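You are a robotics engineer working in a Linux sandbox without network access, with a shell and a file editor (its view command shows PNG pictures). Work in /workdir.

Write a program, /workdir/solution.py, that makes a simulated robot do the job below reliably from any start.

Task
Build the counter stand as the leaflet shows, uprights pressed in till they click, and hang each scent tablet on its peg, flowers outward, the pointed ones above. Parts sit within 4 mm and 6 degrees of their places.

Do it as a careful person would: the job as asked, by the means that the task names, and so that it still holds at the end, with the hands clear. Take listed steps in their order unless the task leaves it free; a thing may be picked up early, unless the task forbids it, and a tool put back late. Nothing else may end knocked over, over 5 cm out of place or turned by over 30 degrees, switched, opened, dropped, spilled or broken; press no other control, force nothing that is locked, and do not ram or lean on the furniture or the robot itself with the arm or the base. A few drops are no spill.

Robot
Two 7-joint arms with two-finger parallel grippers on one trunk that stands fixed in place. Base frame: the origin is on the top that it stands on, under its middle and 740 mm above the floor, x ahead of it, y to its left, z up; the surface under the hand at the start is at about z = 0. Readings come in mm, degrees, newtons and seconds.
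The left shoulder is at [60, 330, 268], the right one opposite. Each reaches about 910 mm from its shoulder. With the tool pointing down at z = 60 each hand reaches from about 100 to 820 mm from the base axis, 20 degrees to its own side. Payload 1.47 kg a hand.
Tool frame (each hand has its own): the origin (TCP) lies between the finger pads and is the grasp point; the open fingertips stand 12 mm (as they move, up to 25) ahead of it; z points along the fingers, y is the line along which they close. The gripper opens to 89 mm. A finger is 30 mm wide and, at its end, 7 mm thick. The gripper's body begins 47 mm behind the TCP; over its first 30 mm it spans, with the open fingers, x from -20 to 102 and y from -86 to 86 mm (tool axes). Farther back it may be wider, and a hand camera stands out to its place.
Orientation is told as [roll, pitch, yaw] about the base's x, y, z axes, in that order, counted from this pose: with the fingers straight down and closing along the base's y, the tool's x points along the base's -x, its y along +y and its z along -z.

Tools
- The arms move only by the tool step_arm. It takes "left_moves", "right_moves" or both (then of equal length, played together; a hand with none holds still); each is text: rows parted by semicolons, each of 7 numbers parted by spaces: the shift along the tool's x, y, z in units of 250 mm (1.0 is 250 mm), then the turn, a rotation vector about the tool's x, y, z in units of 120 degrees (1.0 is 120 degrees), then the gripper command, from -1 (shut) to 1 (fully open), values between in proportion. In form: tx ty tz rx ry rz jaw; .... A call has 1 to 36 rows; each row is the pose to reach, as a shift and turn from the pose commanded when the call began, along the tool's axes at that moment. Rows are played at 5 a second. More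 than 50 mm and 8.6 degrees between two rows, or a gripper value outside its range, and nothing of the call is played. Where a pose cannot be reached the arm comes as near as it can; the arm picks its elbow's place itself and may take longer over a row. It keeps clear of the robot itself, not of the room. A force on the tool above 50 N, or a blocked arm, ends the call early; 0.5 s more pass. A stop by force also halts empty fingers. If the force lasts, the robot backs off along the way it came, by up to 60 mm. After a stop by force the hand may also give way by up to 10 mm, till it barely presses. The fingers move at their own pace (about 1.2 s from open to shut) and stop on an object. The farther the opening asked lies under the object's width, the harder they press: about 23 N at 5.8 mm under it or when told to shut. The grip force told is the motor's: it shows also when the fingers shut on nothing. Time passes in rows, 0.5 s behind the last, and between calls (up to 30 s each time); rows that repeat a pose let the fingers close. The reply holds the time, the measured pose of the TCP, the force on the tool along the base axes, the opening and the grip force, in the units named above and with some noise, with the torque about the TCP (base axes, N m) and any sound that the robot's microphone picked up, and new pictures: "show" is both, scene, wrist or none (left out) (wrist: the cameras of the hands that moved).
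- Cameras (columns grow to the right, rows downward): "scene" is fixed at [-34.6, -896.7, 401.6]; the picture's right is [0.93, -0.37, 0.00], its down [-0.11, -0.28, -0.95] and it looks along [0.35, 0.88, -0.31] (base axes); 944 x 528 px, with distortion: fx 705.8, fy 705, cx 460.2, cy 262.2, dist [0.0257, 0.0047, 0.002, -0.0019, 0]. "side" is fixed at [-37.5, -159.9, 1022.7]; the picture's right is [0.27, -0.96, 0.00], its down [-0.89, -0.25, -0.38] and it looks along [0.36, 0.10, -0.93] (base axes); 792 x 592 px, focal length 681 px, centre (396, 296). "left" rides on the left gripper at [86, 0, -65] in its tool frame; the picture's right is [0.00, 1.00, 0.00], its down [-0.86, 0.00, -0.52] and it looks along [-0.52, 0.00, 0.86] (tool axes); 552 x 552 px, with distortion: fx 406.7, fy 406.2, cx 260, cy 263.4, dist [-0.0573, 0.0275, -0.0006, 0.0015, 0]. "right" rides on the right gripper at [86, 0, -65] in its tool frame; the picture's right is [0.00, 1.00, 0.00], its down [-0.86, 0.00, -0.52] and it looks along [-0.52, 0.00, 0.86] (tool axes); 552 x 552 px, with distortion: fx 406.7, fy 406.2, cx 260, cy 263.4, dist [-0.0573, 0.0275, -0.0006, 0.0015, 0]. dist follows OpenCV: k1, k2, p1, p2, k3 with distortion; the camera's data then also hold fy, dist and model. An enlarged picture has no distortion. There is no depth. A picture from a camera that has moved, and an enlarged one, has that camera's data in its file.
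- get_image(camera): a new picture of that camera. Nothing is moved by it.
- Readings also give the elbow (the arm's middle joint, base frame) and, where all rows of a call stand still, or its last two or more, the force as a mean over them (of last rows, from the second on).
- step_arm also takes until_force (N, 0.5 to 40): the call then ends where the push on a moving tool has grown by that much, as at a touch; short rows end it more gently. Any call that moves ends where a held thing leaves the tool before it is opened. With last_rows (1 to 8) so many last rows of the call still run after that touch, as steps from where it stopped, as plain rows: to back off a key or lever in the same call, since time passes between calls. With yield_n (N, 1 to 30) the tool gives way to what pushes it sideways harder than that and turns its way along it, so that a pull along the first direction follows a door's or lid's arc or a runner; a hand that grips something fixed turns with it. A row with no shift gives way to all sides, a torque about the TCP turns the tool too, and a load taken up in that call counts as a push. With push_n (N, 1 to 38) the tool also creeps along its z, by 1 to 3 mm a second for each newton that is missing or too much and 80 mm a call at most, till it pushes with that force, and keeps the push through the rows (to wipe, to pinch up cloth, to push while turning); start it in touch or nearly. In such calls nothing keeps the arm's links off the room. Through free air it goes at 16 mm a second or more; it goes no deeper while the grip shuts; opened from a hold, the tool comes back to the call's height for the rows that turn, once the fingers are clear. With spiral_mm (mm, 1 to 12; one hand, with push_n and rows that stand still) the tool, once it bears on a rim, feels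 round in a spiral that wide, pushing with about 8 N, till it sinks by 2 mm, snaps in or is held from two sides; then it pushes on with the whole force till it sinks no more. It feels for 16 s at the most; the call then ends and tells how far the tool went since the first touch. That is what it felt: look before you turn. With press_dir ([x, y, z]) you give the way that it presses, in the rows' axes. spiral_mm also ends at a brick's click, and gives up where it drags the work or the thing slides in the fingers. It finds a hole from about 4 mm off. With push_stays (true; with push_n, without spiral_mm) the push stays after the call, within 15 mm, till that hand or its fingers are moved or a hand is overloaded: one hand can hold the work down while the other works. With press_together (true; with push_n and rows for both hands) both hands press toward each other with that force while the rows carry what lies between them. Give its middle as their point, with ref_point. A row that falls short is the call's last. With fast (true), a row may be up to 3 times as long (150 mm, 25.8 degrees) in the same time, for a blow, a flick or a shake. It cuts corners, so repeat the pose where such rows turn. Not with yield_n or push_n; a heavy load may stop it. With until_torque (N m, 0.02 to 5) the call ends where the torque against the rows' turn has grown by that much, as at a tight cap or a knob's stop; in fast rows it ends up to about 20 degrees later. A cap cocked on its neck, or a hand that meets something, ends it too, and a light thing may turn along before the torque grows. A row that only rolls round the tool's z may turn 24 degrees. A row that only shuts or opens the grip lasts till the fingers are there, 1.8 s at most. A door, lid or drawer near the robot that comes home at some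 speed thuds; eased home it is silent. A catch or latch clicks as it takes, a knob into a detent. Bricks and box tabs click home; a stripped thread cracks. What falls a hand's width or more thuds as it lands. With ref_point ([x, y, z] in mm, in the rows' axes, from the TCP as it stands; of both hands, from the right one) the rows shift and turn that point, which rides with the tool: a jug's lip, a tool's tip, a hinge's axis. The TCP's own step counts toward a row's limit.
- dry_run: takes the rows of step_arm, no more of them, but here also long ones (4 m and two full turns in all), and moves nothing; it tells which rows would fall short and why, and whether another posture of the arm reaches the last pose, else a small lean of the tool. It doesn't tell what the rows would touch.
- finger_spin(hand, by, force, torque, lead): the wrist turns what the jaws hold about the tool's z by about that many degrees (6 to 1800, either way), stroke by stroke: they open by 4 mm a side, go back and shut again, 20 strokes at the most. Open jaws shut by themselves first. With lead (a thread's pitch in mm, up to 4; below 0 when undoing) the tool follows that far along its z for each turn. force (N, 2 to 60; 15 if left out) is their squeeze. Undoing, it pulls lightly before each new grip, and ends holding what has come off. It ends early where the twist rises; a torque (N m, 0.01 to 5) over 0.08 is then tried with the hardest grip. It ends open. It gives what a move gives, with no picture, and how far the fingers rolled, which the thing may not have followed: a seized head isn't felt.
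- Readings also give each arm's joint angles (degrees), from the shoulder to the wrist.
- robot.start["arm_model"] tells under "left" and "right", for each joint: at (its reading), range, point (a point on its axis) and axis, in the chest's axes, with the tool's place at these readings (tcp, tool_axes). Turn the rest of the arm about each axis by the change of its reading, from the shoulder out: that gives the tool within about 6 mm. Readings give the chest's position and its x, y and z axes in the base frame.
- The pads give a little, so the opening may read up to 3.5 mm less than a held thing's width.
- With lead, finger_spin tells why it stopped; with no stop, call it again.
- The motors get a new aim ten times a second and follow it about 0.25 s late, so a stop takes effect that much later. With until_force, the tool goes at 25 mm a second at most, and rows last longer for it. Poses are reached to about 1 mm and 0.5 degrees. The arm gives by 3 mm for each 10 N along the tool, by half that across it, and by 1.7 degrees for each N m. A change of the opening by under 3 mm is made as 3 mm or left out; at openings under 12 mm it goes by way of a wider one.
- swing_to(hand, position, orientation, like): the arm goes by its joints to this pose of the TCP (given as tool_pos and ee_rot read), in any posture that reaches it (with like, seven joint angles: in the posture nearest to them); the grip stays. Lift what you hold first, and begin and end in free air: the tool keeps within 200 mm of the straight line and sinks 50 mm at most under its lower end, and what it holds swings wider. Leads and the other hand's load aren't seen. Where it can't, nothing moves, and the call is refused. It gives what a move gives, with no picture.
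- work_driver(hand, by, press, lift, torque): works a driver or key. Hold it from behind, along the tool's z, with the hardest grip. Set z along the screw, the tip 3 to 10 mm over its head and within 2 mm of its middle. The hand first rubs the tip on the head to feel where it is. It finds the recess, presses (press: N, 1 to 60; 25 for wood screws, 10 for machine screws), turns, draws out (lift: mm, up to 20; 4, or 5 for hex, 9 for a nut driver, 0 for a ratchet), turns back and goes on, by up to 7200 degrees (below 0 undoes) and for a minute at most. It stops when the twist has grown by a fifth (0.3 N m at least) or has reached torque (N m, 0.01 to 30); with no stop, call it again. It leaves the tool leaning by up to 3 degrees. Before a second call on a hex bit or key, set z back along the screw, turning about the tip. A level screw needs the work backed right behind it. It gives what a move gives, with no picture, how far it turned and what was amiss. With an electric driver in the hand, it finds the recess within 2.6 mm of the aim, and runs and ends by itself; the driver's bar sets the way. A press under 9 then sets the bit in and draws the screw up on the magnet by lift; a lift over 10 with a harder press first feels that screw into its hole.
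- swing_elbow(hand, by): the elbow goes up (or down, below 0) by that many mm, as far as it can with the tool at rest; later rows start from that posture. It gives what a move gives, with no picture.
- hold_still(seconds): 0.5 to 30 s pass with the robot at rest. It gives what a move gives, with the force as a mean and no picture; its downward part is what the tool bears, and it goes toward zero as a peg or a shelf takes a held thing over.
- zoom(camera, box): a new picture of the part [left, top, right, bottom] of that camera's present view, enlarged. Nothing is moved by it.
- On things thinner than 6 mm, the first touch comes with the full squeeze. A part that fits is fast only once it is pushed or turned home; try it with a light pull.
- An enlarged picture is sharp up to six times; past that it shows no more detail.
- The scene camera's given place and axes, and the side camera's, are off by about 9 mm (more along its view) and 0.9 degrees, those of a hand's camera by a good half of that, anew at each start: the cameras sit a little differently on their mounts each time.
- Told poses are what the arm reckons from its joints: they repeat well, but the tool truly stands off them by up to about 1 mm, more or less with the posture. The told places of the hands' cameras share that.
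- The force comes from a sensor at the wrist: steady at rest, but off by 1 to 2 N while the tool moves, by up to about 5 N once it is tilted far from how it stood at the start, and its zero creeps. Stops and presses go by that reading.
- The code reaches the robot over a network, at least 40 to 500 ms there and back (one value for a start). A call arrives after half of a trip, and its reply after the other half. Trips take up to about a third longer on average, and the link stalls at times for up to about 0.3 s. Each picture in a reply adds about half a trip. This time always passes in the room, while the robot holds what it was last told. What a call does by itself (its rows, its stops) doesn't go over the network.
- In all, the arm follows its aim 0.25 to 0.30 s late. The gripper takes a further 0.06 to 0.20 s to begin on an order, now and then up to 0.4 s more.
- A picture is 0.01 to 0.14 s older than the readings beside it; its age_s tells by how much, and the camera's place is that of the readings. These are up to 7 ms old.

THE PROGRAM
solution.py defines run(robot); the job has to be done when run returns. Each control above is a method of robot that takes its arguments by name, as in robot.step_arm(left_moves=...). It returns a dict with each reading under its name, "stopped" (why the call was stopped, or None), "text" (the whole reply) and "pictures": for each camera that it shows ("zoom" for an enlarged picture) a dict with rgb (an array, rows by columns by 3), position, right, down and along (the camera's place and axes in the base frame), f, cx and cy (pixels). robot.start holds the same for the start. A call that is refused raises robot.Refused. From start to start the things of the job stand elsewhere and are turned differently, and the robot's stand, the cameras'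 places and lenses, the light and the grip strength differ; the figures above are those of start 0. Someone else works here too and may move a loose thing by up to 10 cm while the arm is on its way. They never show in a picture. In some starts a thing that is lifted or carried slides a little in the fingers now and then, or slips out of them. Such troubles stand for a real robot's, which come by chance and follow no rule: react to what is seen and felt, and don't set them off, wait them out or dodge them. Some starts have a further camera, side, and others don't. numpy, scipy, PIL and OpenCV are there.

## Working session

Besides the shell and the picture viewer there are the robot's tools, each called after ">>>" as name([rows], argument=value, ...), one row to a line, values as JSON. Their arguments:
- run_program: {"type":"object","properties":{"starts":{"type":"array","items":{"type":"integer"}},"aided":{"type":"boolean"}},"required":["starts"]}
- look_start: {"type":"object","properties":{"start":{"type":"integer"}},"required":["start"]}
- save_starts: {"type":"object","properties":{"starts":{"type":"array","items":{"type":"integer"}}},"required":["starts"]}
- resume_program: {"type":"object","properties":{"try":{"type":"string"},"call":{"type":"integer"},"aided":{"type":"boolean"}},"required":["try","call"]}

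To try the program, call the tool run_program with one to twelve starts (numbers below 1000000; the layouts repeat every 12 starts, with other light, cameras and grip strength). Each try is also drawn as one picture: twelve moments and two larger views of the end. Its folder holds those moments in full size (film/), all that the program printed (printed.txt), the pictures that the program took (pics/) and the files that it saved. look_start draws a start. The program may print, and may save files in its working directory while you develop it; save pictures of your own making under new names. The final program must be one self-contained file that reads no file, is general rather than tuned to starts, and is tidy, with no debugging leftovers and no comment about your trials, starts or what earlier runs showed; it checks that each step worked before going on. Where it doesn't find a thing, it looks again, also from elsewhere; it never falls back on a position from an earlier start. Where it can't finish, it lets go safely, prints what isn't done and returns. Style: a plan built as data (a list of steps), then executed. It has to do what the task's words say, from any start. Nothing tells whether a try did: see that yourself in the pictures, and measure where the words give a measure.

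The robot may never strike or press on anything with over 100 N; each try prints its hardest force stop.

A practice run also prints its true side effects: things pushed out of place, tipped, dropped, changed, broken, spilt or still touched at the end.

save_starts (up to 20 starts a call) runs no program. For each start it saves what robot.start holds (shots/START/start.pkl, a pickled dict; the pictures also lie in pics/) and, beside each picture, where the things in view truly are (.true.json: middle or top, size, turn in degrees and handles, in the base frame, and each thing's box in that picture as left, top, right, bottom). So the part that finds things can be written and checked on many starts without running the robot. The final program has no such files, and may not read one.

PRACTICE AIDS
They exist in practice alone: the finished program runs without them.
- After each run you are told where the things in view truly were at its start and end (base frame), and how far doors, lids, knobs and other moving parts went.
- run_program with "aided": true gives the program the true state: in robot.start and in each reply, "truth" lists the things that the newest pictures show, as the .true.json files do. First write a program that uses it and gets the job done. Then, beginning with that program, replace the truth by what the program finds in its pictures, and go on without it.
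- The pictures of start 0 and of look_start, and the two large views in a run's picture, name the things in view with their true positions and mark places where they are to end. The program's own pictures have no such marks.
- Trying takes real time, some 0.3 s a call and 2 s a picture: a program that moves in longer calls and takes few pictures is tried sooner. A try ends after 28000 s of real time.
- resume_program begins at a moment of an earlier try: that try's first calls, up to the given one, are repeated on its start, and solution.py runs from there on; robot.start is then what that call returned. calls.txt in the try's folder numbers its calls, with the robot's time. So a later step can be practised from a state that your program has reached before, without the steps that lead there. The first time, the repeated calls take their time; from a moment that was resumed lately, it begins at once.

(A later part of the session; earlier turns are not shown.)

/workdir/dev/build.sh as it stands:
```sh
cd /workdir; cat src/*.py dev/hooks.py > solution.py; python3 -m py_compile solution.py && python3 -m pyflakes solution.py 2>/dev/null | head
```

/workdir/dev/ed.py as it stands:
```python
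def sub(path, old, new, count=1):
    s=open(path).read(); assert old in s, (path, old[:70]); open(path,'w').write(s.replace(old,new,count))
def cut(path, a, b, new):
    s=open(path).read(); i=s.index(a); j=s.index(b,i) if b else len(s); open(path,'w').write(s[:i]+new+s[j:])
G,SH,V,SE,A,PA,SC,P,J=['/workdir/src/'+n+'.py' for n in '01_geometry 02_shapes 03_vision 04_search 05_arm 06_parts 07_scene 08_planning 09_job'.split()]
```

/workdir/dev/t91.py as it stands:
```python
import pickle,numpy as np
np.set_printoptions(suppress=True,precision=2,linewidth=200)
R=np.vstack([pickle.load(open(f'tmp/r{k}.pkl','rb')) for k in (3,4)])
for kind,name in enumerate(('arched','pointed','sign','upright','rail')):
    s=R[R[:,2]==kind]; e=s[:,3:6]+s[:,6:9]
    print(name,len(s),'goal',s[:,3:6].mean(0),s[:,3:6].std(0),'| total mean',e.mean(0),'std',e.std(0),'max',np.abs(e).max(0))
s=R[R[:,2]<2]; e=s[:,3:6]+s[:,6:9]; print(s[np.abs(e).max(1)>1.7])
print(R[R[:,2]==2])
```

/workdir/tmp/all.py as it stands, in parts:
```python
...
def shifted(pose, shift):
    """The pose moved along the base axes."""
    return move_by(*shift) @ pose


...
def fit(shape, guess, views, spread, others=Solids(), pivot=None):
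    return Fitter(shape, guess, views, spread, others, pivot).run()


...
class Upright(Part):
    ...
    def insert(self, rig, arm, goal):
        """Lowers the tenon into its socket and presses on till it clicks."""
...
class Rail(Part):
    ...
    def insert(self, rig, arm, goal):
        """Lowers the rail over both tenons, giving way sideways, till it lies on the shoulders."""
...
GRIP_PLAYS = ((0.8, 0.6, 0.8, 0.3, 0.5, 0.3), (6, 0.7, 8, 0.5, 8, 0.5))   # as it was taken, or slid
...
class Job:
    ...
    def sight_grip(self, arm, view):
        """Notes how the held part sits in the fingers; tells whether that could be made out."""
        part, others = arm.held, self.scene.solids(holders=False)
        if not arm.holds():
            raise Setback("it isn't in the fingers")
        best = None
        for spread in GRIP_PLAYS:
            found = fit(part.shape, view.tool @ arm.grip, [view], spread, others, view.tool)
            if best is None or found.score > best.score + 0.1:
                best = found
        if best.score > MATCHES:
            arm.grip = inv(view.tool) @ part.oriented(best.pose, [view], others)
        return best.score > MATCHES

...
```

```bash
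cd /workdir; export OMP_NUM_THREADS=1; python - <<'E'
import sys; sys.path.insert(0,'dev')
from ed import *
sub(J,'''        best = None
        for spread in GRIP_PLAYS:
            found = fit(part.shape, view.tool @ arm.grip, [view], spread, others, view.tool)
            if best is None or found.score > best.score + 0.1:
                best = found
''','''        best = fit(part.shape, view.tool @ arm.grip, [view], GRIP_PLAYS[0], others, view.tool)
        for sunk in (0, 15):
            if best.score < 0.9:
                guess = shifted(view.tool @ arm.grip, -sunk * Z)
                found = fit(part.shape, guess, [view], GRIP_PLAYS[1], others, view.tool)
                best = found if found.score > best.score + 0.1 else best
''')
E
sh dev/build.sh; A=$(ls runs | grep -E "^02[45]_"); (python dev/t90.py tmp/r3.pkl $(echo "$A" | head -8) >tmp/o1.txt 2>&1 & python dev/t90.py tmp/r4.pkl $(echo "$A" | tail -8) > tmp/o2.txt 2>&1; wait); cat tmp/o1.txt tmp/o2.txt | grep -v -E "left \[|right \["; python dev/t91.py | head -7; cat runs/025_start158/printed.txt | grep -v swing | cut -c1-130
```

```text
arched 60 goal [0.05 0.38 0.67] [0.72 0.49 0.36] | total mean [ 0.05 -0.03 -0.36] std [0.52 0.47 0.46] max [1.48 1.19 1.59]
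pointed 68 goal [ 0.17 -0.24  0.77] [0.8  0.5  0.36] | total mean [0.12 0.22 0.29] std [0.7  0.8  0.67] max [1.83 4.52 3.29]
sign 18 goal [-0.09 -0.43  0.47] [0.91 0.4  0.34] | total mean [-0.45 -0.48  0.6 ] std [1.88 0.47 4.1 ] max [ 3.38  1.27 10.85]
upright 66 goal [ 0.06 -0.1   0.45] [0.64 0.51 0.32] | total mean [ 0.03 -0.02 -0.21] std [0.55 0.65 0.76] max [2.82 1.85 2.5 ]
rail 30 goal [0.3  0.18 0.28] [0.73 0.36 0.34] | total mean [ 0.23  0.13 -0.67] std [0.87 0.4  0.54] max [2.2  0.95 1.8 ]
[[148.   299.     1.    -0.57  -0.63   0.77   0.01   5.15   2.52   4.74]
 [154.   379.     1.     1.51  -0.13   1.06   0.32   0.79  -0.41   0.15]]
[166] mount the slotted rail: the hand was stopped on its way
[167] the slotted rail has slipped from the fingers
[210] the pink arched tablet has slipped from the fingers
[217] mount the pink arched tablet: no grasp was found that leads to its place
[223] mount the pink arched tablet: no grasp was found that leads to its place
[232] mount the pink arched tablet: it isn't where it was
[240] mount the pink arched tablet: no grasp was found that leads to its place
[249] mount the pink arched tablet: it stands otherwise than was planned for
[259] mount the pink arched tablet: it stands otherwise than was planned for
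[266] mount the pink arched tablet: no grasp was found that leads to its place
[277] mount the pink arched tablet: it isn't where it was
[285] mount the pink arched tablet: no grasp was found that leads to its place
[293] mount the pink arched tablet: no grasp was found that leads to its place
[299] mount the pink arched tablet: no grasp was found that leads to its place
[356] mount the blue arched tablet: it sits otherwise than was planned for
[378] the blue arched tablet has slipped from the fingers
[657] The stand is built and the tablets are hung.
[657] robot time 1657.9 cpu 490
```

```bash
cd /workdir; wc -l src/*.py; ls; ls runs 2>/dev/null | tail -30
```

```text
   184 src/01_geometry.py
   197 src/02_shapes.py
   361 src/03_vision.py
    91 src/04_search.py
   368 src/05_arm.py
   335 src/06_parts.py
   128 src/07_scene.py
   172 src/08_planning.py
   417 src/09_job.py
  2253 total
__pycache__
dev
pics
runs
shots
solution.py
src
start0
tmp
020_start134
020_start135
021_start129
022_start133
023_start136
023_start137
023_start138
023_start139
023_start140
023_start141
023_start142
023_start143
024_start144
024_start145
024_start146
024_start147
024_start148
024_start149
024_start150
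024_start151
025_start152
025_start153
025_start154
025_start155
025_start156
025_start157
025_start158
025_start159
026_start156
027_start153
```

```bash
cd /workdir; cat src/07_scene.py
```

```text
# ---------------------------------------------------------------- what is known about the table

AREA = ((60, -620), (760, 520))   # the part of the top that is searched
TOP = Solids.box((-400, -1500, -200), (1500, 1500, 0))
FIXTURES = Solids.join([
    Solids.rod(0 * Z, 55 * Z, 52), Solids.box((-150, -32, 85), (73, 32, 112), 6),               # the mast's foot
    Solids.box((-200, -45, 0), (20, 45, 1200)),                                                 # the mast
    Solids.box((715, -1500, 0), (1000, 1500, 2000)),                                            # the wall
    Solids.box((130, 530, 0), (900, 1500, 90)), Solids.box((500, 530, 0), (900, 1500, 280))])   # others' work
LEANING_PLAY = (8, 8, 8, 11, 11, 9)
SURE, PLAIN = 0.5, 0.77           # the qualities from which a fit counts, and is beyond doubt


class Scene:
    """The things on the table, where they were last seen, and the room that they leave."""

    def __init__(self):
        self.base, self.leaflet = Base("base", base_shape()), Leaflet("leaflet", leaflet_shape())
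        self.parts = stand_parts(self.base)
        self.things = [self.base, self.leaflet, *self.parts]
        self.tall = [self.leaflet, *(part for part in self.parts if isinstance(part, Upright))]
        self.surveyed = False

    def solids(self, *without, holders=True):
        known = [thing.shape.solids.at(thing.pose) for thing in self.things
                 if thing.pose is not None and thing not in without]
        return Solids.join(known + [thing.stand for thing in self.things if holders])

    def room(self, *without):
        """All that is in the way; until the survey is done, also wherever unseen things may be."""
        solids = [self.solids(*without), FIXTURES]
        if self.leaflet.pose is None:
            solids.append(Solids.box((480, -900, 0), (900, 900, 280)))
        else:
            solids.append(Solids.box((-210, 150, 0), (210, 300, 265)).at(self.leaflet.pose))
        if not self.surveyed:
            heights = [2 * thing.shape.centre[2] for thing in self.parts if thing.pose is None]
            solids.append(Solids.box((170, -900, 0), (900, 900, max(heights, default=0) + 15)))
        return Solids.join(solids)

    def put(self, thing, pose):
        """Notes a thing's pose; what is mounted on it goes along, and so does its holder."""
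        thing.pose = pose
        if thing.in_holder(pose) and not thing.placed:
            thing.stand = thing.holder.at(placed(*pose[:3, 3], yaw_of(pose)))
        for part in self.parts:
            if part.placed and part.support is thing:
                self.put(part, part.goal)

    def hiding(self, thing, pose):
        """The solids that may hide a thing at this pose."""
        holder = thing.holder.at(pose) if thing.in_holder(pose) else Solids()
        return Solids.join([self.solids(thing, holders=False), holder])

    def refit(self, thing, pose, views, spread=None, also=Solids()):
        """Fits a thing near a pose, in the best of the views."""
        spread = thing.play_at(pose) if spread is None else spread
        others = Solids.join([self.hiding(thing, pose), also])
        pivot = placed(*thing.centre(pose), yaw_of(pose))
        found = fit(thing.shape, pose, best_views(thing.shape, pose, views, others, 3), spread, others, pivot)
        found.pose = thing.oriented(found.pose, views, others)
        return found

    def spot_base(self, views):
        """The base as the best single view shows it, for a camera that isn't calibrated yet."""
        base = self.base
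        fits = [fit(base.shape, pose, [view], UNCALIBRATED)
                for seed in Atlas(views, *AREA).scan(base.shape, base.supplied, 3)
                for pose in base.both_ways(seed) for view in views]
        best = max(fits, key=lambda found: found.quality * found.share, default=None)
        if best and best.quality * best.share > SURE:
            base.pose = placed(*best.pose[:2, 3], 0, yaw_of(best.pose))

    def sightings(self, thing, atlas, fallen):
        """Fits of the thing at the likeliest places, as it is supplied or as it may have fallen."""
        flat, askew = thing.lies() if fallen else ([thing.supplied], [])
        for rests, leaning in ((flat, False), (askew, True)):
            for seed in (seed for rest in rests for seed in atlas.scan(thing.shape, rest, thing.guesses)):
                play = np.array(LEANING_PLAY if leaning else thing.play_at(seed))
                for pose in thing.both_ways(seed):
                    found = self.refit(thing, pose, atlas.views, play * (1, 1, 1, 1, 1, 1 if leaning else 3))
                    if found.quality > 0.6 * SURE:
                        yield self.refit(thing, found.pose, atlas.views, play / 2)

    def is_possible(self, thing, pose):
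        """Whether a part has room at this pose, or a heavy thing could have been pushed there."""
        if isinstance(thing, Part):
            taken = Solids.join([self.solids(thing, holders=False), TOP])
            return taken.gap(carry_balls(pose, thing.shape.balls)) > -3
        return thing.last_seen is None or thing.miss(pose, thing.last_seen)[0] < 160

    def find(self, things, views, fallen=True):
        """Searches the views for these things, the plainest first; returns those that it didn't find."""
        atlas = Atlas(views, *AREA)
        for thing in things:
            thing.pose = None
        for has_fallen, least in ((False, PLAIN), (False, SURE), (True, SURE))[:2 + fallen]:
            missing = [thing for thing in things if thing.pose is None and (thing.rests or not has_fallen)]
            sightings = [(shape, found) for shape, thing in {thing.shape: thing for thing in missing}.items()
                         for found in self.sightings(thing, atlas, has_fallen) if found.trust > least]
            for shape, found in sorted(sightings, key=lambda entry: -entry[1].trust * entry[1].share ** 0.5):
                thing = next((thing for thing in missing if thing.shape is shape and thing.pose is None), None)
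                if thing and self.is_possible(thing, found.pose):
                    self.put(thing, found.pose)
        for thing in (thing for thing in things if thing.pose is not None):
            again = self.refit(thing, thing.pose, views, np.minimum(thing.play_at(thing.pose), 1.5))
            if again.quality > SURE:
                self.put(thing, again.pose)
        return [thing for thing in things if thing.pose is None]


def stand_parts(base):
    """The parts, each with its seat as the leaflet shows it."""
    def upright(row, side):
        length = RAIL_Z[row] + TOP_TENON - BASE_TOP + FOOT_TENON
        seat = move_by(SOCKET_X * (1 if side == "right" else -1), ROW_Y[row], BASE_TOP - FOOT_TENON)
        return Upright(f"{side} {'tall' if row == 'upper' else 'short'} upright", length, base, seat)
    parts = [upright(row, side) for row in ("upper", "lower") for side in ("left", "right")]
    lower = Rail("plain rail", False, base, move_by(0, ROW_Y["lower"], RAIL_Z["lower"]))
    upper = Rail("slotted rail", True, base, move_by(0, ROW_Y["upper"], RAIL_Z["upper"]))
    parts += [lower, upper]
    parts += [Tablet(f"{colour} arched tablet", False, colour, lower, peg)
              for peg, colour in enumerate(("pink", "yellow", "blue", "green"))]
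    parts += [Tablet(f"{colour} pointed tablet", True, colour, upper, peg)
              for peg, colour in enumerate(("purple", "green", "pink", "yellow"))]
    return parts + [Sign("header sign", upper)]
```

```bash
cd /workdir; cat src/09_job.py
```

```text
# ---------------------------------------------------------------- the job

ATTEMPTS = 12
OVERVIEW = ((280, 370, 25), (510, 340, 3), (480, 40, 0), (210, 50, 28))   # x, y on the arm's side, pitch
ROUND_THE_BASE = ((-40, -5), (-90, 25), (90, 25), (40, -5))               # yaw, pitch
GRIP_PLAYS = ((0.8, 0.6, 0.8, 0.3, 0.5, 0.3), (6, 0.7, 8, 0.5, 8, 0.5))   # as it was taken, or slid
SUPPORT_PLAYS = ((2, 2, 1, 0.2, 0.2, 0.5), (0.7, 0.7, 0.5, 0.1, 0.1, 0.2))  # at first sight, and close up
FAINT, MATCHES, EXACT = 0.3, 0.55, 0.85   # scores of a thing that is seen where it is expected


def aimed(target, distance, yaw, pitch):
    """The tool's pose from which its camera has the target in the middle, clear of the fingers."""
    tool = turn(yaw * Z) @ tool_pose((0, 0, 0), (0, pitch, 0))
    return shifted(tool, target - carry(tool @ CAMERA_MOUNT, distance * unit((0, -0.1, 1))))


class Job:
    """The steps of the work, each of which checks its own result."""

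    def __init__(self, robot):
        self.rig, self.scene = Rig(robot), Scene()
        self.planner = Planner(self.rig, self.scene)
        self.random = self.rig.random
        self.views = []     # the pictures of the table as it was found
        self.suits = None   # tells whether the part in hand could be mounted from a pose on the table
        self.tries = 0      # how often the part in hand has been brought to its seat

    # -- getting about

    def room(self, arm):
        other = self.rig.other(arm)
        return Solids.join([self.scene.room(), TOP, other.solids(other.joints)])

    def park(self, arm):
        if not arm.resting:
            joints = np.array(PARKED, float)
            self.rig.travel(arm, joints, arm.chain(joints)[0][0], self.room(arm))
            arm.resting = True

    def go(self, arm, joints, pose):
        """Takes an arm to a posture, once the other one is out of the way."""
        self.park(self.rig.other(arm))
        arm.resting = False
        self.rig.travel(arm, joints, pose, self.room(arm))

    def working_arm(self):
        return min(self.rig.arms, key=lambda arm: arm.resting)

    def withdraw(self, arm):
        """Goes back into free air the way it came."""
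        way, arm.way_out = arm.way_out[::-1], []
        if way:
            self.rig.glide(arm, *way, step=15.0)

    # -- looking

    def views_of(self, arm, sights):
        """Pictures of (target, distance, yaw, pitch), each from as near to that as the arm gets."""
        self.park(self.rig.other(arm))
        if not arm.held and arm.opening < FULL_OPENING:
            self.rig.set_fingers(arm, FULL_OPENING)
        views = []
        for target, distance, yaw, pitch in sights:
            poses = [aimed(target, distance * far, yaw + more_yaw, pitch + more_pitch)
                     for far in (1, 1.2, 1.5) for more_yaw in (0, -20, 20) for more_pitch in (0, -12)]
            with contextlib.suppress(NoWay):
                self.go(arm, *self.planner.easiest_posture(arm, poses, self.room(arm)))
                views.append(self.rig.look(arm))
        return views

    def overview(self, arm, stray=0.0):
        side = np.sign(arm.shoulder[1])
        return self.views_of(arm, [((x, y * side, 0) + stray * self.random.normal(size=3) * (1, 1, 0), 540,
                                    stray * self.random.normal() / 2, pitch) for x, y, pitch in OVERVIEW])

    def update(self, views, wanted):
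        """Checks the loose things against new views, and searches them for what has gone."""
        scene, gone = self.scene, [wanted]
        for thing in scene.things:
            if thing.pose is not None and not thing.placed:
                found = scene.refit(thing, thing.pose, views)
                if found.quality <= SURE and found.share > 0.5:
                    thing.lose(thing.pose)
                    gone.append(thing)
                elif found.trust > SURE:
                    scene.put(thing, found.pose)
        for thing in scene.find(gone, views):
            thing.pose = None if thing is wanted else thing.last_seen

    def search(self, thing):
        """Looks for a thing about where it was last, and then all over the table."""
        arm, around, stray = self.working_arm(), thing.centre(thing.last_seen), self.random.normal() * 15
        views = self.views_of(arm, [(around, 380, yaw + stray, pitch) for yaw, pitch in ((-60, 5), (0, -8), (60, 5))])
        if thing.expected():
            pose, play = thing.expected()
            found = self.scene.refit(thing, pose, views, play)
            if found.quality > SURE:
                return self.scene.put(thing, found.pose)
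        self.update(views, thing)
        for arm in (arm, self.rig.other(arm)):
            if thing.pose is None and not self.rig.other(arm).held:
                views = views[-4:] + self.overview(arm, 30)
                self.update(views, thing)
        if thing.pose is None:
            raise Setback(f"the {thing.name} is nowhere to be seen")

    @staticmethod
    def lose(thing, why, pose=None):
        thing.lose(thing.pose if pose is None else pose)
        raise Setback(why)

    def sight_part(self, arm, part):
        """Looks at the part that the arm is about to take, and notes where it is."""
        scene, view = self.scene, self.rig.look(arm)
        found = scene.refit(part, part.pose, [view])
        for twin in scene.parts:
            if twin.shape.colour == part.shape.colour and twin.pose is not None and not twin.placed \
                    and isinstance(twin, Tablet) and twin is not part:
                if fit(twin.shape, found.pose, [view], (1,) * 6, scene.hiding(part, part.pose)).score > found.score + 0.08:
                    part.pose, twin.pose = twin.pose, found.pose
                    raise Setback(f"it was mistaken for the {twin.name}")
        if found.quality < SURE and found.score < EXACT:
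            self.lose(part, "it isn't where it was")
        scene.put(part, found.pose)

    def sight_support(self, part, goal, views, play=SUPPORT_PLAYS[0], load=Solids()):
        """The part's seat as these views show it; where they hardly show it, the goal stands."""
        scene, base = self.scene, self.scene.base

        def confirmed(thing, least):
            seat = inv(thing.pose) @ part.goal
            found = scene.refit(thing, goal @ inv(seat), views, play, load)
            if found.share > 0.2 and found.score < least:
                self.lose(base, f"the {thing.name} isn't where it was")
            return (found.pose @ seat, True) if found.share > 0.05 and found.score > MATCHES else (goal, False)
        goal, seen = confirmed(base, MATCHES)
        pose = goal @ inv(part.goal) @ base.pose
        if seen and (base.miss(pose, base.pose) > (2.5, 0.8)).any():
            scene.put(base, pose)
        return goal if part.support is base else confirmed(part.support, FAINT if seen else MATCHES)[0]

    def sight_grip(self, arm, view):
        """Notes how the held part sits in the fingers; tells whether that could be made out."""
        part, others = arm.held, self.scene.solids(holders=False)
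        if not arm.holds():
            raise Setback("it isn't in the fingers")
        best = fit(part.shape, view.tool @ arm.grip, [view], GRIP_PLAYS[0], others, view.tool)
        for sunk in (0, 15):
            if best.score < 0.9:
                guess = shifted(view.tool @ arm.grip, -sunk * Z)
                found = fit(part.shape, guess, [view], GRIP_PLAYS[1], others, view.tool)
                best = found if found.score > best.score + 0.1 else best
        if best.score > MATCHES:
            arm.grip = inv(view.tool) @ part.oriented(best.pose, [view], others)
        return best.score > MATCHES

    def check_seated(self, part, views):
        """Notes whether these views show the part in its seat."""
        goal = self.sight_support(part, part.goal, views)
        found = self.scene.refit(part, goal, views, part.slack)
        if found.quality < SURE:
            self.lose(part, f"the {part.name} isn't to be seen in its place", goal)
        miss = part.miss(found.pose, goal)
        part.placed = part.secure and (miss < part.tolerance).all()
        self.scene.put(part, part.goal if part.placed else found.pose)
        if not part.secure:
            raise Setback("it didn't click")
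        if not part.placed:
            raise Setback(f"the {part.name} is {miss[0]:.1f} mm and {miss[1]:.1f} degrees off")

    # -- taking and leaving

    def take(self, part):
        rig = self.rig
        try:
            arm, grasp, way, self.suits = self.planner.choose(part)
        except NoWay as why:
            self.lose(part, why)
        planned = part.pose

        def way_as_seen():
            self.sight_part(arm, part)
            if (part.miss(part.pose, planned) > (6, 5)).any():
                self.lose(part, "it stands otherwise than was planned for")
            arm.aim = arm.tool
            return [part.pose @ inv(planned) @ pose for pose in way.poses[1:]]
        rig.set_fingers(arm, grasp.opening)
        self.go(arm, way.joints, way.poses[0])
        near = way_as_seen()[0]
        arm.way_out = [way.poses[0]]
        rig.move(arm, near)
        near, tool, *out, up = way_as_seen()
        arm.way_out.append(near)
        if not rig.glide(arm, near, tool, step=5.0, until_force=8):
            self.lose(part, "the fingers met something on their way to it")
        rig.set_fingers(arm, 0.0)
        if not -4 < arm.width - grasp.width < 2.5:
            rig.set_fingers(arm, grasp.opening)
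            self.lose(part, "the fingers didn't close on it")
        if part.returnable and part.home is None and part.in_holder(part.pose):
            part.home = part.pose
        arm.held, arm.grip, arm.pinch, part.pose, self.tries = part, inv(grasp.tool), arm.width, None, 0
        arm.way_out = [up, out[-1]]
        rig.ease(arm, *out, force=25)
        rig.move(arm, up)
        arm.way_out = []

    def let_go(self, arm, pose, away):
        """Opens the fingers a little from the part at this pose, and leaves by the steps given."""
        self.rig.set_fingers(arm, arm.pinch + arm.held.release)
        arm.held.pose, arm.held = pose, None
        arm.way_out = [arm.aim @ step for step in away[::-1]]
        self.withdraw(arm)

    @staticmethod
    def as_planned(planned, needed):
        change = inv(planned) @ needed
        if norm(change[:3, 3]) > 7 or norm(rotvec_of(change)) > 5:
            raise Setback("it sits otherwise than was planned for")

    def set_down(self, arm, way):
        """Stands the held part on the table or in its holder."""
        if way is None:
            raise Setback("there is no way to set it down")
        rig, part, (hover, high, low, end, *away) = self.rig, arm.held, way.poses
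        self.go(arm, way.joints, hover)
        arm.way_out = [hover]
        rig.move(arm, high)
        arm.way_out.append(high)
        known = self.sight_grip(arm, rig.look(arm, at_load=True))
        landing = way.part_pose @ inv(arm.grip)
        self.as_planned(end, landing)
        rig.glide(arm, landing @ inv(end) @ low, step=4.0, until_force=5)
        rig.glide(arm, shifted(landing, -4 * Z), step=1.0, until_force=2.5)
        if not arm.holds() or known and arm.tool[2, 3] > landing[2, 3] + 5:
            part.home = None
            raise Setback("it couldn't be set down")
        self.let_go(arm, way.part_pose, [inv(end) @ pose for pose in away])
        self.sight_part(arm, part)

    def seat(self, arm, way):
        """Brings the held part to its seat, by what the camera shows of both."""
        rig, part, (hover, *_, end, away, up) = self.rig, arm.held, way.poses
        base, goal, self.tries = self.scene.base, part.goal, self.tries + 1
        if self.tries == 3:
            self.lose(base, "the stand may have been moved")
        arm.grip = arm.grip @ inv(way.part_pose) @ goal
        self.go(arm, way.joints, hover)
        arm.way_out = [hover]
        for play, offsets in zip(SUPPORT_PLAYS, (part.way_in[:2], part.way_in[1:2])):
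            view = rig.look(arm, at_load=True)
            if not self.sight_grip(arm, view):
                raise Setback("it can't be made out in the fingers")
            goal = self.sight_support(part, goal, [view], play, part.shape.solids.at(arm.tool @ arm.grip))
            self.as_planned(end, part.tool_at(arm, goal, part.way_in[-1]))
            arm.aim = arm.tool
            for offset in offsets:
                (rig.move if offset is part.way_in[0] else rig.ease)(arm, part.tool_at(arm, goal, offset))
                arm.way_out.append(arm.aim)
        part.insert(rig, arm, goal)
        if not arm.holds():
            raise Setback("it isn't in the fingers")
        self.let_go(arm, arm.tool @ arm.grip, [inv(end) @ away, inv(end) @ up])
        self.check_seated(part, [rig.look(arm)])

    def recover(self):
        """Brings the hands back into free air, and notes what has left the fingers."""
        for arm in self.rig.arms:
            if arm.held:
                self.rig.play(arm, [arm.aim] * 6)
                if not arm.holds():
                    print(f"the {arm.held.name} has slipped from the fingers")
                    pose = arm.tool @ arm.grip
                    arm.held.lose(shifted(pose, -arm.held.centre(pose) * Z))
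                    arm.held = None
            self.withdraw(arm)

    # -- the steps

    def lift_hands(self):
        for arm in self.rig.arms:
            x, _, z = arm.aim[:3, 3]
            self.rig.move(arm, shifted(arm.aim, (min(0, 370 - x), 0, max(0, 390 - z))))

    def calibrate_camera(self, arm):
        """Looks over the arm's side of the table, and calibrates its camera on the base."""
        scene, base = self.scene, self.scene.base
        views = self.overview(arm, 0 if arm.lens.table is None else 30)
        arm.lens.table = table_colour(views)
        if base.pose is None:
            scene.spot_base(views)
        if base.pose is None:
            raise Setback("the base wasn't found")
        views += self.views_of(arm, [(carry(base.pose, BASE_TOP * Z), 380, *angles) for angles in ROUND_THE_BASE])
        base.pose = calibrate(arm.lens, base.shape, base.pose, views, scene.solids(base))
        if base.pose is None:
            raise Setback("the base isn't where it was first seen")
        self.views += views
        scene.find([thing for thing in scene.tall if thing.pose is None], self.views, fallen=False)

    def survey(self):
        """Finds all the parts, with a closer look at the tablets."""
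        scene, things = self.scene, [self.scene.leaflet, *self.scene.parts]
        scene.find([thing for thing in things if thing.pose is None], self.views, fallen=False)
        tablets = [part.pose[:3, 3] for part in scene.parts if isinstance(part, Tablet) and part.pose is not None]
        if tablets:
            middle, stray = np.median(tablets, 0) + 35 * Z, 5 * self.planner.whim()
            arm = min(self.rig.arms, key=lambda arm: norm(arm.shoulder - middle))
            self.views += self.views_of(arm, [(middle, 330, yaw + stray, 10) for yaw in (-50, 20)])
        missing = scene.find(things, self.views, fallen=False)
        if missing:
            self.views = self.views[-16:] + [view for arm in self.rig.arms for view in self.overview(arm, 30)]
            raise Setback("not found: " + ", ".join(thing.name for thing in missing))
        scene.surveyed, scene.base.back, self.views = True, scene.base.pose[:3, 1], []

    def empty_hands(self, keep=None):
        for arm in self.rig.arms:
            if arm.held not in (None, keep):
                self.set_down(arm, self.planner.way_to_stopover(arm, arm.held, arm.grip, arm.pinch))

    def mount(self, part):
        """Takes the part and seats it, by way of the table if no one grasp does for both."""
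        planner = self.planner
        for _ in range(4):
            if self.scene.base.pose is None:
                self.search(self.scene.base)
            self.empty_hands(keep=part)
            if self.working_arm().held is None:
                if part.pose is None:
                    self.search(part)
                if part.secure and (part.miss(part.pose, part.goal) < part.tolerance).all():
                    part.placed = True
                    return None
                self.take(part)
            arm = self.working_arm()
            hold = arm, part, arm.grip, arm.pinch
            way = planner.way_to_seat(*hold)
            stopover = None if way and self.tries < 5 else planner.way_to_stopover(*hold, self.suits)
            if way and not stopover:
                return self.seat(arm, way)
            self.set_down(arm, stopover or planner.way_to_stopover(*hold))
        raise Setback("no grasp led to its place")

    def inspect(self, parts):
        """Looks at the stand from the front, and mounts anew what isn't in its place."""
        base = self.scene.base
        for k in self.random.permutation(len(parts)):   # one may lie in another's way
            if not parts[k].placed:
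                self.mount(parts[k])
        if base.pose is None:
            self.search(base)
        height = np.mean([part.centre(part.goal)[2] for part in parts])
        views = self.views_of(self.working_arm(), [
            (carry(base.pose, (x, 0, height)), 340, yaw_of(base.pose) + 90 + x / 3, -20) for x in (-50, 50)])
        for part in parts:
            self.check_seated(part, views)

    def clear_hands(self):
        self.empty_hands()
        for arm in self.rig.arms:
            self.park(arm)

    def carry_out(self, step):
        """Does one step, taking it up again after each setback; tells whether it got done."""
        for arm in self.rig.arms:
            arm.barred = []
        for attempt in range(ATTEMPTS):
            self.planner.daring = 1.5 * max(attempt - 1, 0)
            try:
                self.recover()
                step.action(*step.arguments)
                return True
            except Setback as setback:
                print(f"{step.title}: {setback}")
        return False


@dataclass
class Step:
    title: str
    action: callable
    arguments: tuple = ()
    vital: bool = True   # whether the later steps build on it


def build_plan(job):
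    parts = job.scene.parts
    uprights, rails, arched, pointed, sign = parts[:4], parts[4:6], parts[6:10], parts[10:14], parts[14:]

    def mounting(group, vital):
        return [Step(f"mount the {part.name}", job.mount, (part,), vital) for part in group]
    return [Step("lift the hands", job.lift_hands),
            *(Step(f"calibrate the {arm.name} camera", job.calibrate_camera, (arm,)) for arm in job.rig.arms),
            Step("find the parts", job.survey),
            *mounting(uprights + rails, True),
            *mounting(arched, False),
            Step("check the lower row", job.inspect, (arched,), False),
            *mounting(pointed, False),
            Step("check the upper row", job.inspect, (pointed,), False),
            *mounting(sign, False),
            Step("look the stand over", job.inspect, (arched + pointed + sign,))]


def run(robot):
    job = Job(robot)
    for step in build_plan(job):
        done = job.carry_out(step)
        if step.vital and not done:
            break
    job.carry_out(Step("take the hands away", job.clear_hands))
    if done:
        print("The stand is built and the tablets are hung.")
    else:
        missing = [part.name for part in job.scene.parts if not part.placed]
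        print(f"Not done: {step.title}. Not in place: {', '.join(missing) or 'unknown'}.")
```

```bash
cd /workdir; cat src/06_parts.py
```

```text
# ---------------------------------------------------------------- the parts and how they are handled

UNUSUAL = 10.0   # grasps that cost this much are only thought of when no other will do


@dataclass(eq=False)
class Grasp:
    """The tool's pose in a part's axes, the part's width there, and how open the fingers come."""
    tool: np.ndarray
    width: float
    opening: float
    cost: float


def grasps_at(point, closing, approach, width, opening, cost):
    """The two grasps with the TCP at a point, with the camera on one side or on the other."""
    return [Grasp(frame(point, side * np.cross(closing, approach), approach), width, opening, cost)
            for side in (1, -1)]


def slanted(direction, about, angle):
    return carry(turn(angle * np.asarray(about, float)), direction)


def grasps_lying(floor, closing, down, leans, width, opening, cost=UNUSUAL):
    """Grasps of a part that lies on the table at the point floor, leaning about the closing line."""
    grasps = []
    for lean in leans:
        approach, angle = slanted(down, closing, lean), np.radians(abs(lean))
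        tip = np.array(floor) - down * (1.5 + 15.5 * np.sin(angle))
        grasps += grasps_at(tip - fingertip(width) * approach, closing, approach, width, opening, cost)
    return grasps


def stands(pose):
    return pose[2, 2] > 0.95


class Thing:
    """Something on the table: its shape, and its pose when that is known."""
    holder = Solids()                 # what it stands in when it is as supplied
    supplied = np.eye(4)              # how it then stands
    rests = ()                        # the other ways in which it can rest on the table
    leans = ()                        # and the ways in which it may lean on something
    turns = (np.eye(4),)              # the turns that leave it looking the same
    play = (6, 6, 0.7, 0.2, 0.2, 2)   # how far it may be from where it was last seen
    guesses = 3                       # how many places a search tries for it
    marks = np.zeros((1, 3))          # the points, from its centre, by which its place is judged

    def __init__(self, name, shape):
        self.name, self.shape = name, shape
        self.pose, self.stand, self.placed = None, Solids(), False
        self.last_seen = None         # its pose when it was lost from sight

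    def lose(self, pose):
        self.last_seen, self.pose, self.placed = pose, None, False

    def expected(self):
        """Where to look first when it has been lost, with the play to allow there, or None."""
        return self.last_seen, self.play

    def centre(self, pose):
        return carry(pose, self.shape.centre)

    def in_holder(self, pose):
        return stands(pose) and abs(pose[2, 3] - self.supplied[2, 3]) < 3

    def play_at(self, pose):
        return self.play if stands(pose) and pose[2, 3] < self.supplied[2, 3] + 3 else (5, 5, 1.5, 3, 3, 4)

    def lies(self):
        """The ways in which it may have come to rest after a fall: flat, raised, or leaning."""
        flat = [*self.rests, *([] if len(self.holder.radii) else [self.supplied])]
        return flat, [shifted(rest, 16 * Z) for rest in flat] + list(self.leans)

    def both_ways(self, pose):
        """The poses that a search doesn't tell from this one."""
        return [pose, turn(180 * Z, self.centre(pose)) @ pose]

    def oriented(self, pose, views, others):
        """The pose, turned round if something other than its edges shows that it should be."""
        return pose

    def miss(self, pose, goal):
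        """How far a pose is from a goal, in mm and degrees."""
        def angle(turned):
            return norm(rotvec_of(inv(turned) @ pose))
        goal, marks = min((goal @ spin for spin in self.turns), key=angle), self.shape.centre + self.marks
        return np.array([max(map(norm, carry(pose, marks) - carry(goal, marks))), angle(goal)])


class Base(Thing):
    back = np.zeros(3)                # the way that its back faces, once that is known

    def oriented(self, pose, views, others):
        return pose @ turn(180 * Z) if pose[:3, 1] @ self.back < 0 else pose


class Leaflet(Thing):
    play = (8, 8, 2, 1.5, 0.3, 2)
    guesses = 1


class Part(Thing):
    """A part of the stand, with its seat in the axes of the thing that carries it."""
    way_in = ()                       # offsets from the seat: free air, the entry, the end
    release = 6.0                     # how much wider the fingers go to let it go
    slack = (1, 1, 5, 1, 1, 1)        # how far it may be from its seat once it is let go there
    tolerance = (3.0, 4.0)            # how near its seat it has to be seen: mm and degrees
    secure = True                     # false while it still has to click
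    returnable = False                # whether it goes back into its holder as into its seat

    def __init__(self, name, shape, support, seat):
        super().__init__(name, shape)
        self.support, self.seat = support, seat
        self.home = None              # where it was taken from its holder, if it can go back there

    @property
    def goal(self):
        return self.support.pose @ self.seat

    def expected(self):
        apart = self.centre(self.last_seen) - self.centre(self.goal)
        return (self.goal, np.add(self.slack, 1)) if norm(apart[:2]) < 40 else None

    def stopovers(self):
        """The ways in which it can be set down, the best first."""
        return sorted(self.lies()[0], key=stands, reverse=True)

    @staticmethod
    def short_of(arm, goal):
        """Where the held part is, in the axes of its goal."""
        return (inv(goal) @ arm.tool @ arm.grip)[:3, 3]

    @staticmethod
    def tool_at(arm, goal, offset):
        return goal @ move_by(*offset) @ inv(arm.grip)

    @staticmethod
    def feel_for_hole(rig, arm, force):
        rig.play(arm, [arm.aim] * 3, push_n=force, spiral_mm=5, press_dir=(-arm.aim[2, :3]).tolist())


class Upright(Part):
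    holder = Solids.box((-30, -30, -8), (30, 30, FOOT_TENON - 0.5))
    supplied = move_by(0, 0, 8)
    rests = (move_by(0, 0, 8) @ turn(90 * Y),)
    turns = tuple(turn(angle * Z) for angle in range(0, 360, 6))
    play = (5, 5, 0.7, 1, 1, 0)
    guesses = 5
    way_in = (55 * Z, (FOOT_TENON + 5) * Z, 0 * Z)
    release = 14.0
    slack = (1.5, 1.5, 3, 1, 1, 0)
    secure, returnable = False, True

    def __init__(self, name, length, support, seat):
        super().__init__(name, upright_shape(length), support, seat)
        self.grasps = grasps_at((0, 0, length - 43), X, -Z, 16, 34, 0)[:1]
        for z in (length - 45, length - 70):
            self.grasps += grasps_lying((0, 8, z), X, Y, (-40, -20, 0), 16, 36)

    def insert(self, rig, arm, goal):
        """Lowers the tenon into its socket and presses on till it clicks."""
        rig.heard = ""
        rig.glide(arm, self.tool_at(arm, goal, -4 * Z), step=2.0, until_force=6)
        if self.short_of(arm, goal)[2] > FOOT_TENON - 6:
            self.feel_for_hole(rig, arm, 10)
        if self.short_of(arm, goal)[2] > 6:
            raise Setback("the tenon didn't go into its socket")
        for force in (26, 36):
            if "snap" not in rig.heard:
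                rig.glide(arm, shifted(arm.aim, -force * 0.6 * Z), step=1.0, until_force=force)
                rig.glide(arm, shifted(arm.aim, (arm.tool[2, 3] - arm.aim[2, 3]) * Z))
        self.secure = "snap" in rig.heard


class Rail(Part):
    rests = (move_by(0, 11, 9) @ turn(90 * X) @ turn(180 * Z), move_by(0, 0, RAIL_HEIGHT) @ turn(180 * Y))
    play = (6, 6, 0.7, 0.2, 0.2, 1.5)
    way_in = (55 * Z, (TOP_TENON + 5) * Z, 0 * Z)
    release = 16.0
    slack = (1, 1, 7, 1, 2, 0.4)
    tolerance = (3.0, 1.5)

    def __init__(self, name, slotted, support, seat):
        super().__init__(name, rail_shape(slotted), support, seat)
        self.grasps = [grasp for tilt in (0, -15, 15) for grasp in grasps_at(
            (0, 0, 29 + abs(tilt) / 6), Y, slanted(-Z, Y, tilt), RAIL_WIDTH, 40, abs(tilt) / 5)]
        self.grasps += grasps_lying((0, 9, 11), Z, Y, (0, -20, 20, -38, 38), RAIL_HEIGHT, 42)
        for x in (-61.5, 61.5, -123, 123):
            lean, cost = -20 * np.sign(x), UNUSUAL + abs(x) / 10
            self.grasps += grasps_at((x, 0, 29), Y, -Z, RAIL_WIDTH, 27, cost)
            self.grasps += grasps_at((x, 0, 32), Y, slanted(-Z, Y, -lean), RAIL_WIDTH, 27, cost)
            self.grasps += grasps_lying((x, 9, 11), Z, Y, (0, -lean), RAIL_HEIGHT, 42, cost)
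        for side in (-1, 1):
            self.grasps += grasps_at((145 * side, 0, 31), Y, slanted(-Z, Y, 45 * side), RAIL_WIDTH, 27, 3 * UNUSUAL)

    def insert(self, rig, arm, goal):
        """Lowers the rail over both tenons, giving way sideways, till it lies on the shoulders."""
        for push in range(4):
            height = self.short_of(arm, goal)[2]
            if push == 2 and height > TOP_TENON - 3.5:
                self.feel_for_hole(rig, arm, 8)
            elif height > 7:
                rig.glide(arm, shifted(arm.aim, -(height + 3) * Z), step=1.5, until_force=9, yield_n=2)
        if self.short_of(arm, goal)[2] > TOP_TENON - 6:
            raise Setback("the rail didn't go over the tenons")


class Tablet(Part):
    holder = Solids.box((-36, -28, -6), (36, 28, 9.5))
    supplied = move_by(0, 0, 6)
    rests = (move_by(0, -31, 5) @ turn(-90 * X), np.eye(4), move_by(-31, 0, 21) @ turn(90 * Y))
    leans = tuple(move_by(0, 0, z) @ turn(-tilt * X) @ turn(roll * Y) @ move_by(0, 0, -31)
                  for tilt, roll, z in ((90, 0, 22), (60, 0, 28), (30, 0, 40), (60, 90, 26), (25, 90, 34),
                                        (60, 180, 28), (30, 180, 40), (45, 45, 34), (45, -45, 34)))
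    play = (5, 5, 0.7, 1.5, 0.5, 5)
    way_in = (np.array([0, -42, HANG_DROP]), np.array([0, -27, HANG_DROP]), HANG_DROP * Z)
    release = 5.5
    slack = (1, 4, 1, 2, 2, 3)
    tolerance = (3.5, 5.5)
    FACE = np.array([(x, 0, z) for x in np.arange(-12, 13, 1.5) for z in np.arange(17, 39, 1.5)])

    def __init__(self, name, pointed, colour, support, peg):
        seat = move_by(PEG_XS[peg], -HANG_AHEAD, PEG_Z - HANG_DROP - EYELET_Z)
        super().__init__(name, tablet_shape(pointed, colour), support, seat)
        self.grasps = []
        for tilt in (15, 11, 7, 22, 30, 0, -12, -24, -36):
            approach = slanted(-Z, X, tilt)
            pad = np.array([0, -7 if tilt > 0 else 0, 29.5])
            self.grasps += grasps_at(pad - 12 * approach, X, approach, TABLET_WIDTH, 53, abs(tilt - 15) / 6)
        for tilt in (0, -25, 25, -12, 12, -36, 36, -48, 48):
            approach = slanted(-Z, Y, tilt)
            self.grasps += grasps_at(38 * Z - 13 * approach, Y, approach, 10, 22, 7 + abs(tilt) / 9)
        for tilt in (-18, -30, -42, -54, 42):
            approach = slanted(-Z, X, tilt)
            self.grasps += grasps_at(33 * Z - 16 * approach, X, approach, TABLET_WIDTH, 51, UNUSUAL)
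        for side in (-1, 1):
            leans = side * np.array([-48, -36, -20, 0, 20, 40])
            self.grasps += grasps_lying((0, 5 * side, 22), X, side * Y, leans, TABLET_WIDTH, 56)
            self.grasps += grasps_lying((0, 5 * side, 31), Z, side * Y, (0, -25, 25), TABLET_HEIGHT, 76)
            self.grasps += grasps_lying((-side, 0, 25), Y, side * X, (0, -25, 25), 10, 24)

    def both_ways(self, pose):
        return [pose] if stands(pose) else super().both_ways(pose)

    def stopovers(self):
        rests = super().stopovers()
        return rests + [rest @ turn(180 * Z) for rest in rests if not stands(rest)]

    def flowers(self, pose, views, others):
        """From -1 to 1: how clearly the pictures show a patterned front and a plain back."""
        evidence, weight = 0.0, 0.5
        for view in views:
            toward = carry(inv(pose), view.eye) - self.shape.centre
            points = carry(pose, self.FACE + 5 * np.sign(toward[1]) * Y)
            pixels = view.project(points)
            seen = view.inside(pixels) & ~Solids.join([others, view.blinds]).hides(points, view.eye, margin=1.5)
            if seen.mean() > 0.5:
                colours = np.log(view.sample(view.smooth, pixels[None])[0, seen] + 12)
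                x, _, z = self.FACE[seen].T / 25
                shading = np.column_stack([x, x * z, *(z ** k for k in range(4))])
                rest = colours - shading @ np.linalg.lstsq(shading, colours, rcond=None)[0]
                pattern = np.percentile(np.linalg.norm(rest, axis=1), 80)
                worth = ramp(abs(toward[1]) * view.focal[0] / norm(toward) ** 2, 0.15, 0.6) * seen.mean()
                evidence -= worth * np.sign(toward[1]) * np.clip(2 * np.log(pattern / 0.11 + 1e-3), -1, 1)
                weight += worth
        return evidence / weight

    def oriented(self, pose, views, others):
        return pose @ turn(180 * Z) if self.flowers(pose, views, others) < -0.2 else pose

    def insert(self, rig, arm, goal):
        """Slides the eyelet over the peg, feeling about the aim if it meets the tip, and lowers it."""
        for x, z in ((0, 0), (0, 1.6), (1.6, -0.5), (-1.6, -0.5)):
            entry, end = (self.tool_at(arm, goal, offset + (x, 0, z)) for offset in self.way_in[1:])
            rig.ease(arm, entry)
            rig.glide(arm, end, step=2.0, until_force=3.5)
            if self.short_of(arm, goal)[1] > -3:
                break
        else:
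            raise Setback("the eyelet didn't go over the peg")
        rig.glide(arm, self.tool_at(arm, goal, (x, 0, 0.7)), step=0.8, until_force=2)


class Sign(Part):
    holder = Solids.box((-72, -19, -6), (72, 19, 9.5))
    supplied = move_by(0, 0, 6)
    rests = (move_by(0, -25, 3) @ turn(-90 * X),)
    turns = (np.eye(4), turn(180 * Z))
    play = (6, 6, 0.7, 1.5, 0.2, 3)
    way_in = (45 * Z, (SLOT_DEPTH + 18) * Z, 0 * Z)
    release = 20.0
    slack = (3.5, 1.5, 4, 3, 3, 0.5)
    marks = np.array([(-60, 0, -25), (60, 0, -25)])
    tolerance = (5.0, 8.0)
    returnable = True

    def __init__(self, name, support):
        super().__init__(name, sign_shape(), support, move_by(0, 0, RAIL_HEIGHT - SLOT_DEPTH))
        self.grasps = [grasp for tilt in (0, 15, -15, 30, -30, 45, -45) for grasp in grasps_at(
            (0.8 * tilt, 0, 46), Y, slanted(-Z, Y, tilt), 6, 30, abs(tilt) / 5)[:1]]

    def insert(self, rig, arm, goal):
        """Dips one corner into the slot, slides it to the slot's end, and lowers the other after it.

        The camera sees the sign edge-on, so the corner first feels for the rail's top beside the slot.
        """
        def corner():
            return carry(inv(goal) @ arm.tool @ arm.grip, -60 * X) + 60 * X

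        def held_at(x, y, z, tilt=6.0):
            return goal @ move_by(x, y, z) @ turn(-tilt * Y, -60 * X) @ inv(arm.grip)

        def dip(x, y, start):
            rig.ease(arm, held_at(*corner()[:2], start), held_at(x, y, start))
            rig.glide(arm, held_at(x, y, -8), step=1.0, until_force=2.5)
            return corner()[2]
        top = dip(-14, 0, self.way_in[1][2])
        for across in (0, -1.2, 1.2):
            if dip(8, across, top + 5) < top - 4:
                break
        else:
            raise Setback("its corner didn't go into the slot")
        height = corner()[2] + 3.5
        rig.move(arm, held_at(8, across, height))
        if rig.glide(arm, held_at(-9.5, across, height), step=0.5, until_force=2.5):
            raise Setback("its corner didn't meet the slot's end")
        along = corner()[0]
        rig.glide(arm, *(held_at(along, across, height, tilt) for tilt in np.linspace(5.5, 0, 9)),
                  held_at(along, across, height - 7, 0), step=1.0, until_force=4)
        if self.short_of(arm, goal)[2] > height + 1:
            raise Setback("the sign didn't go into the slot")
```

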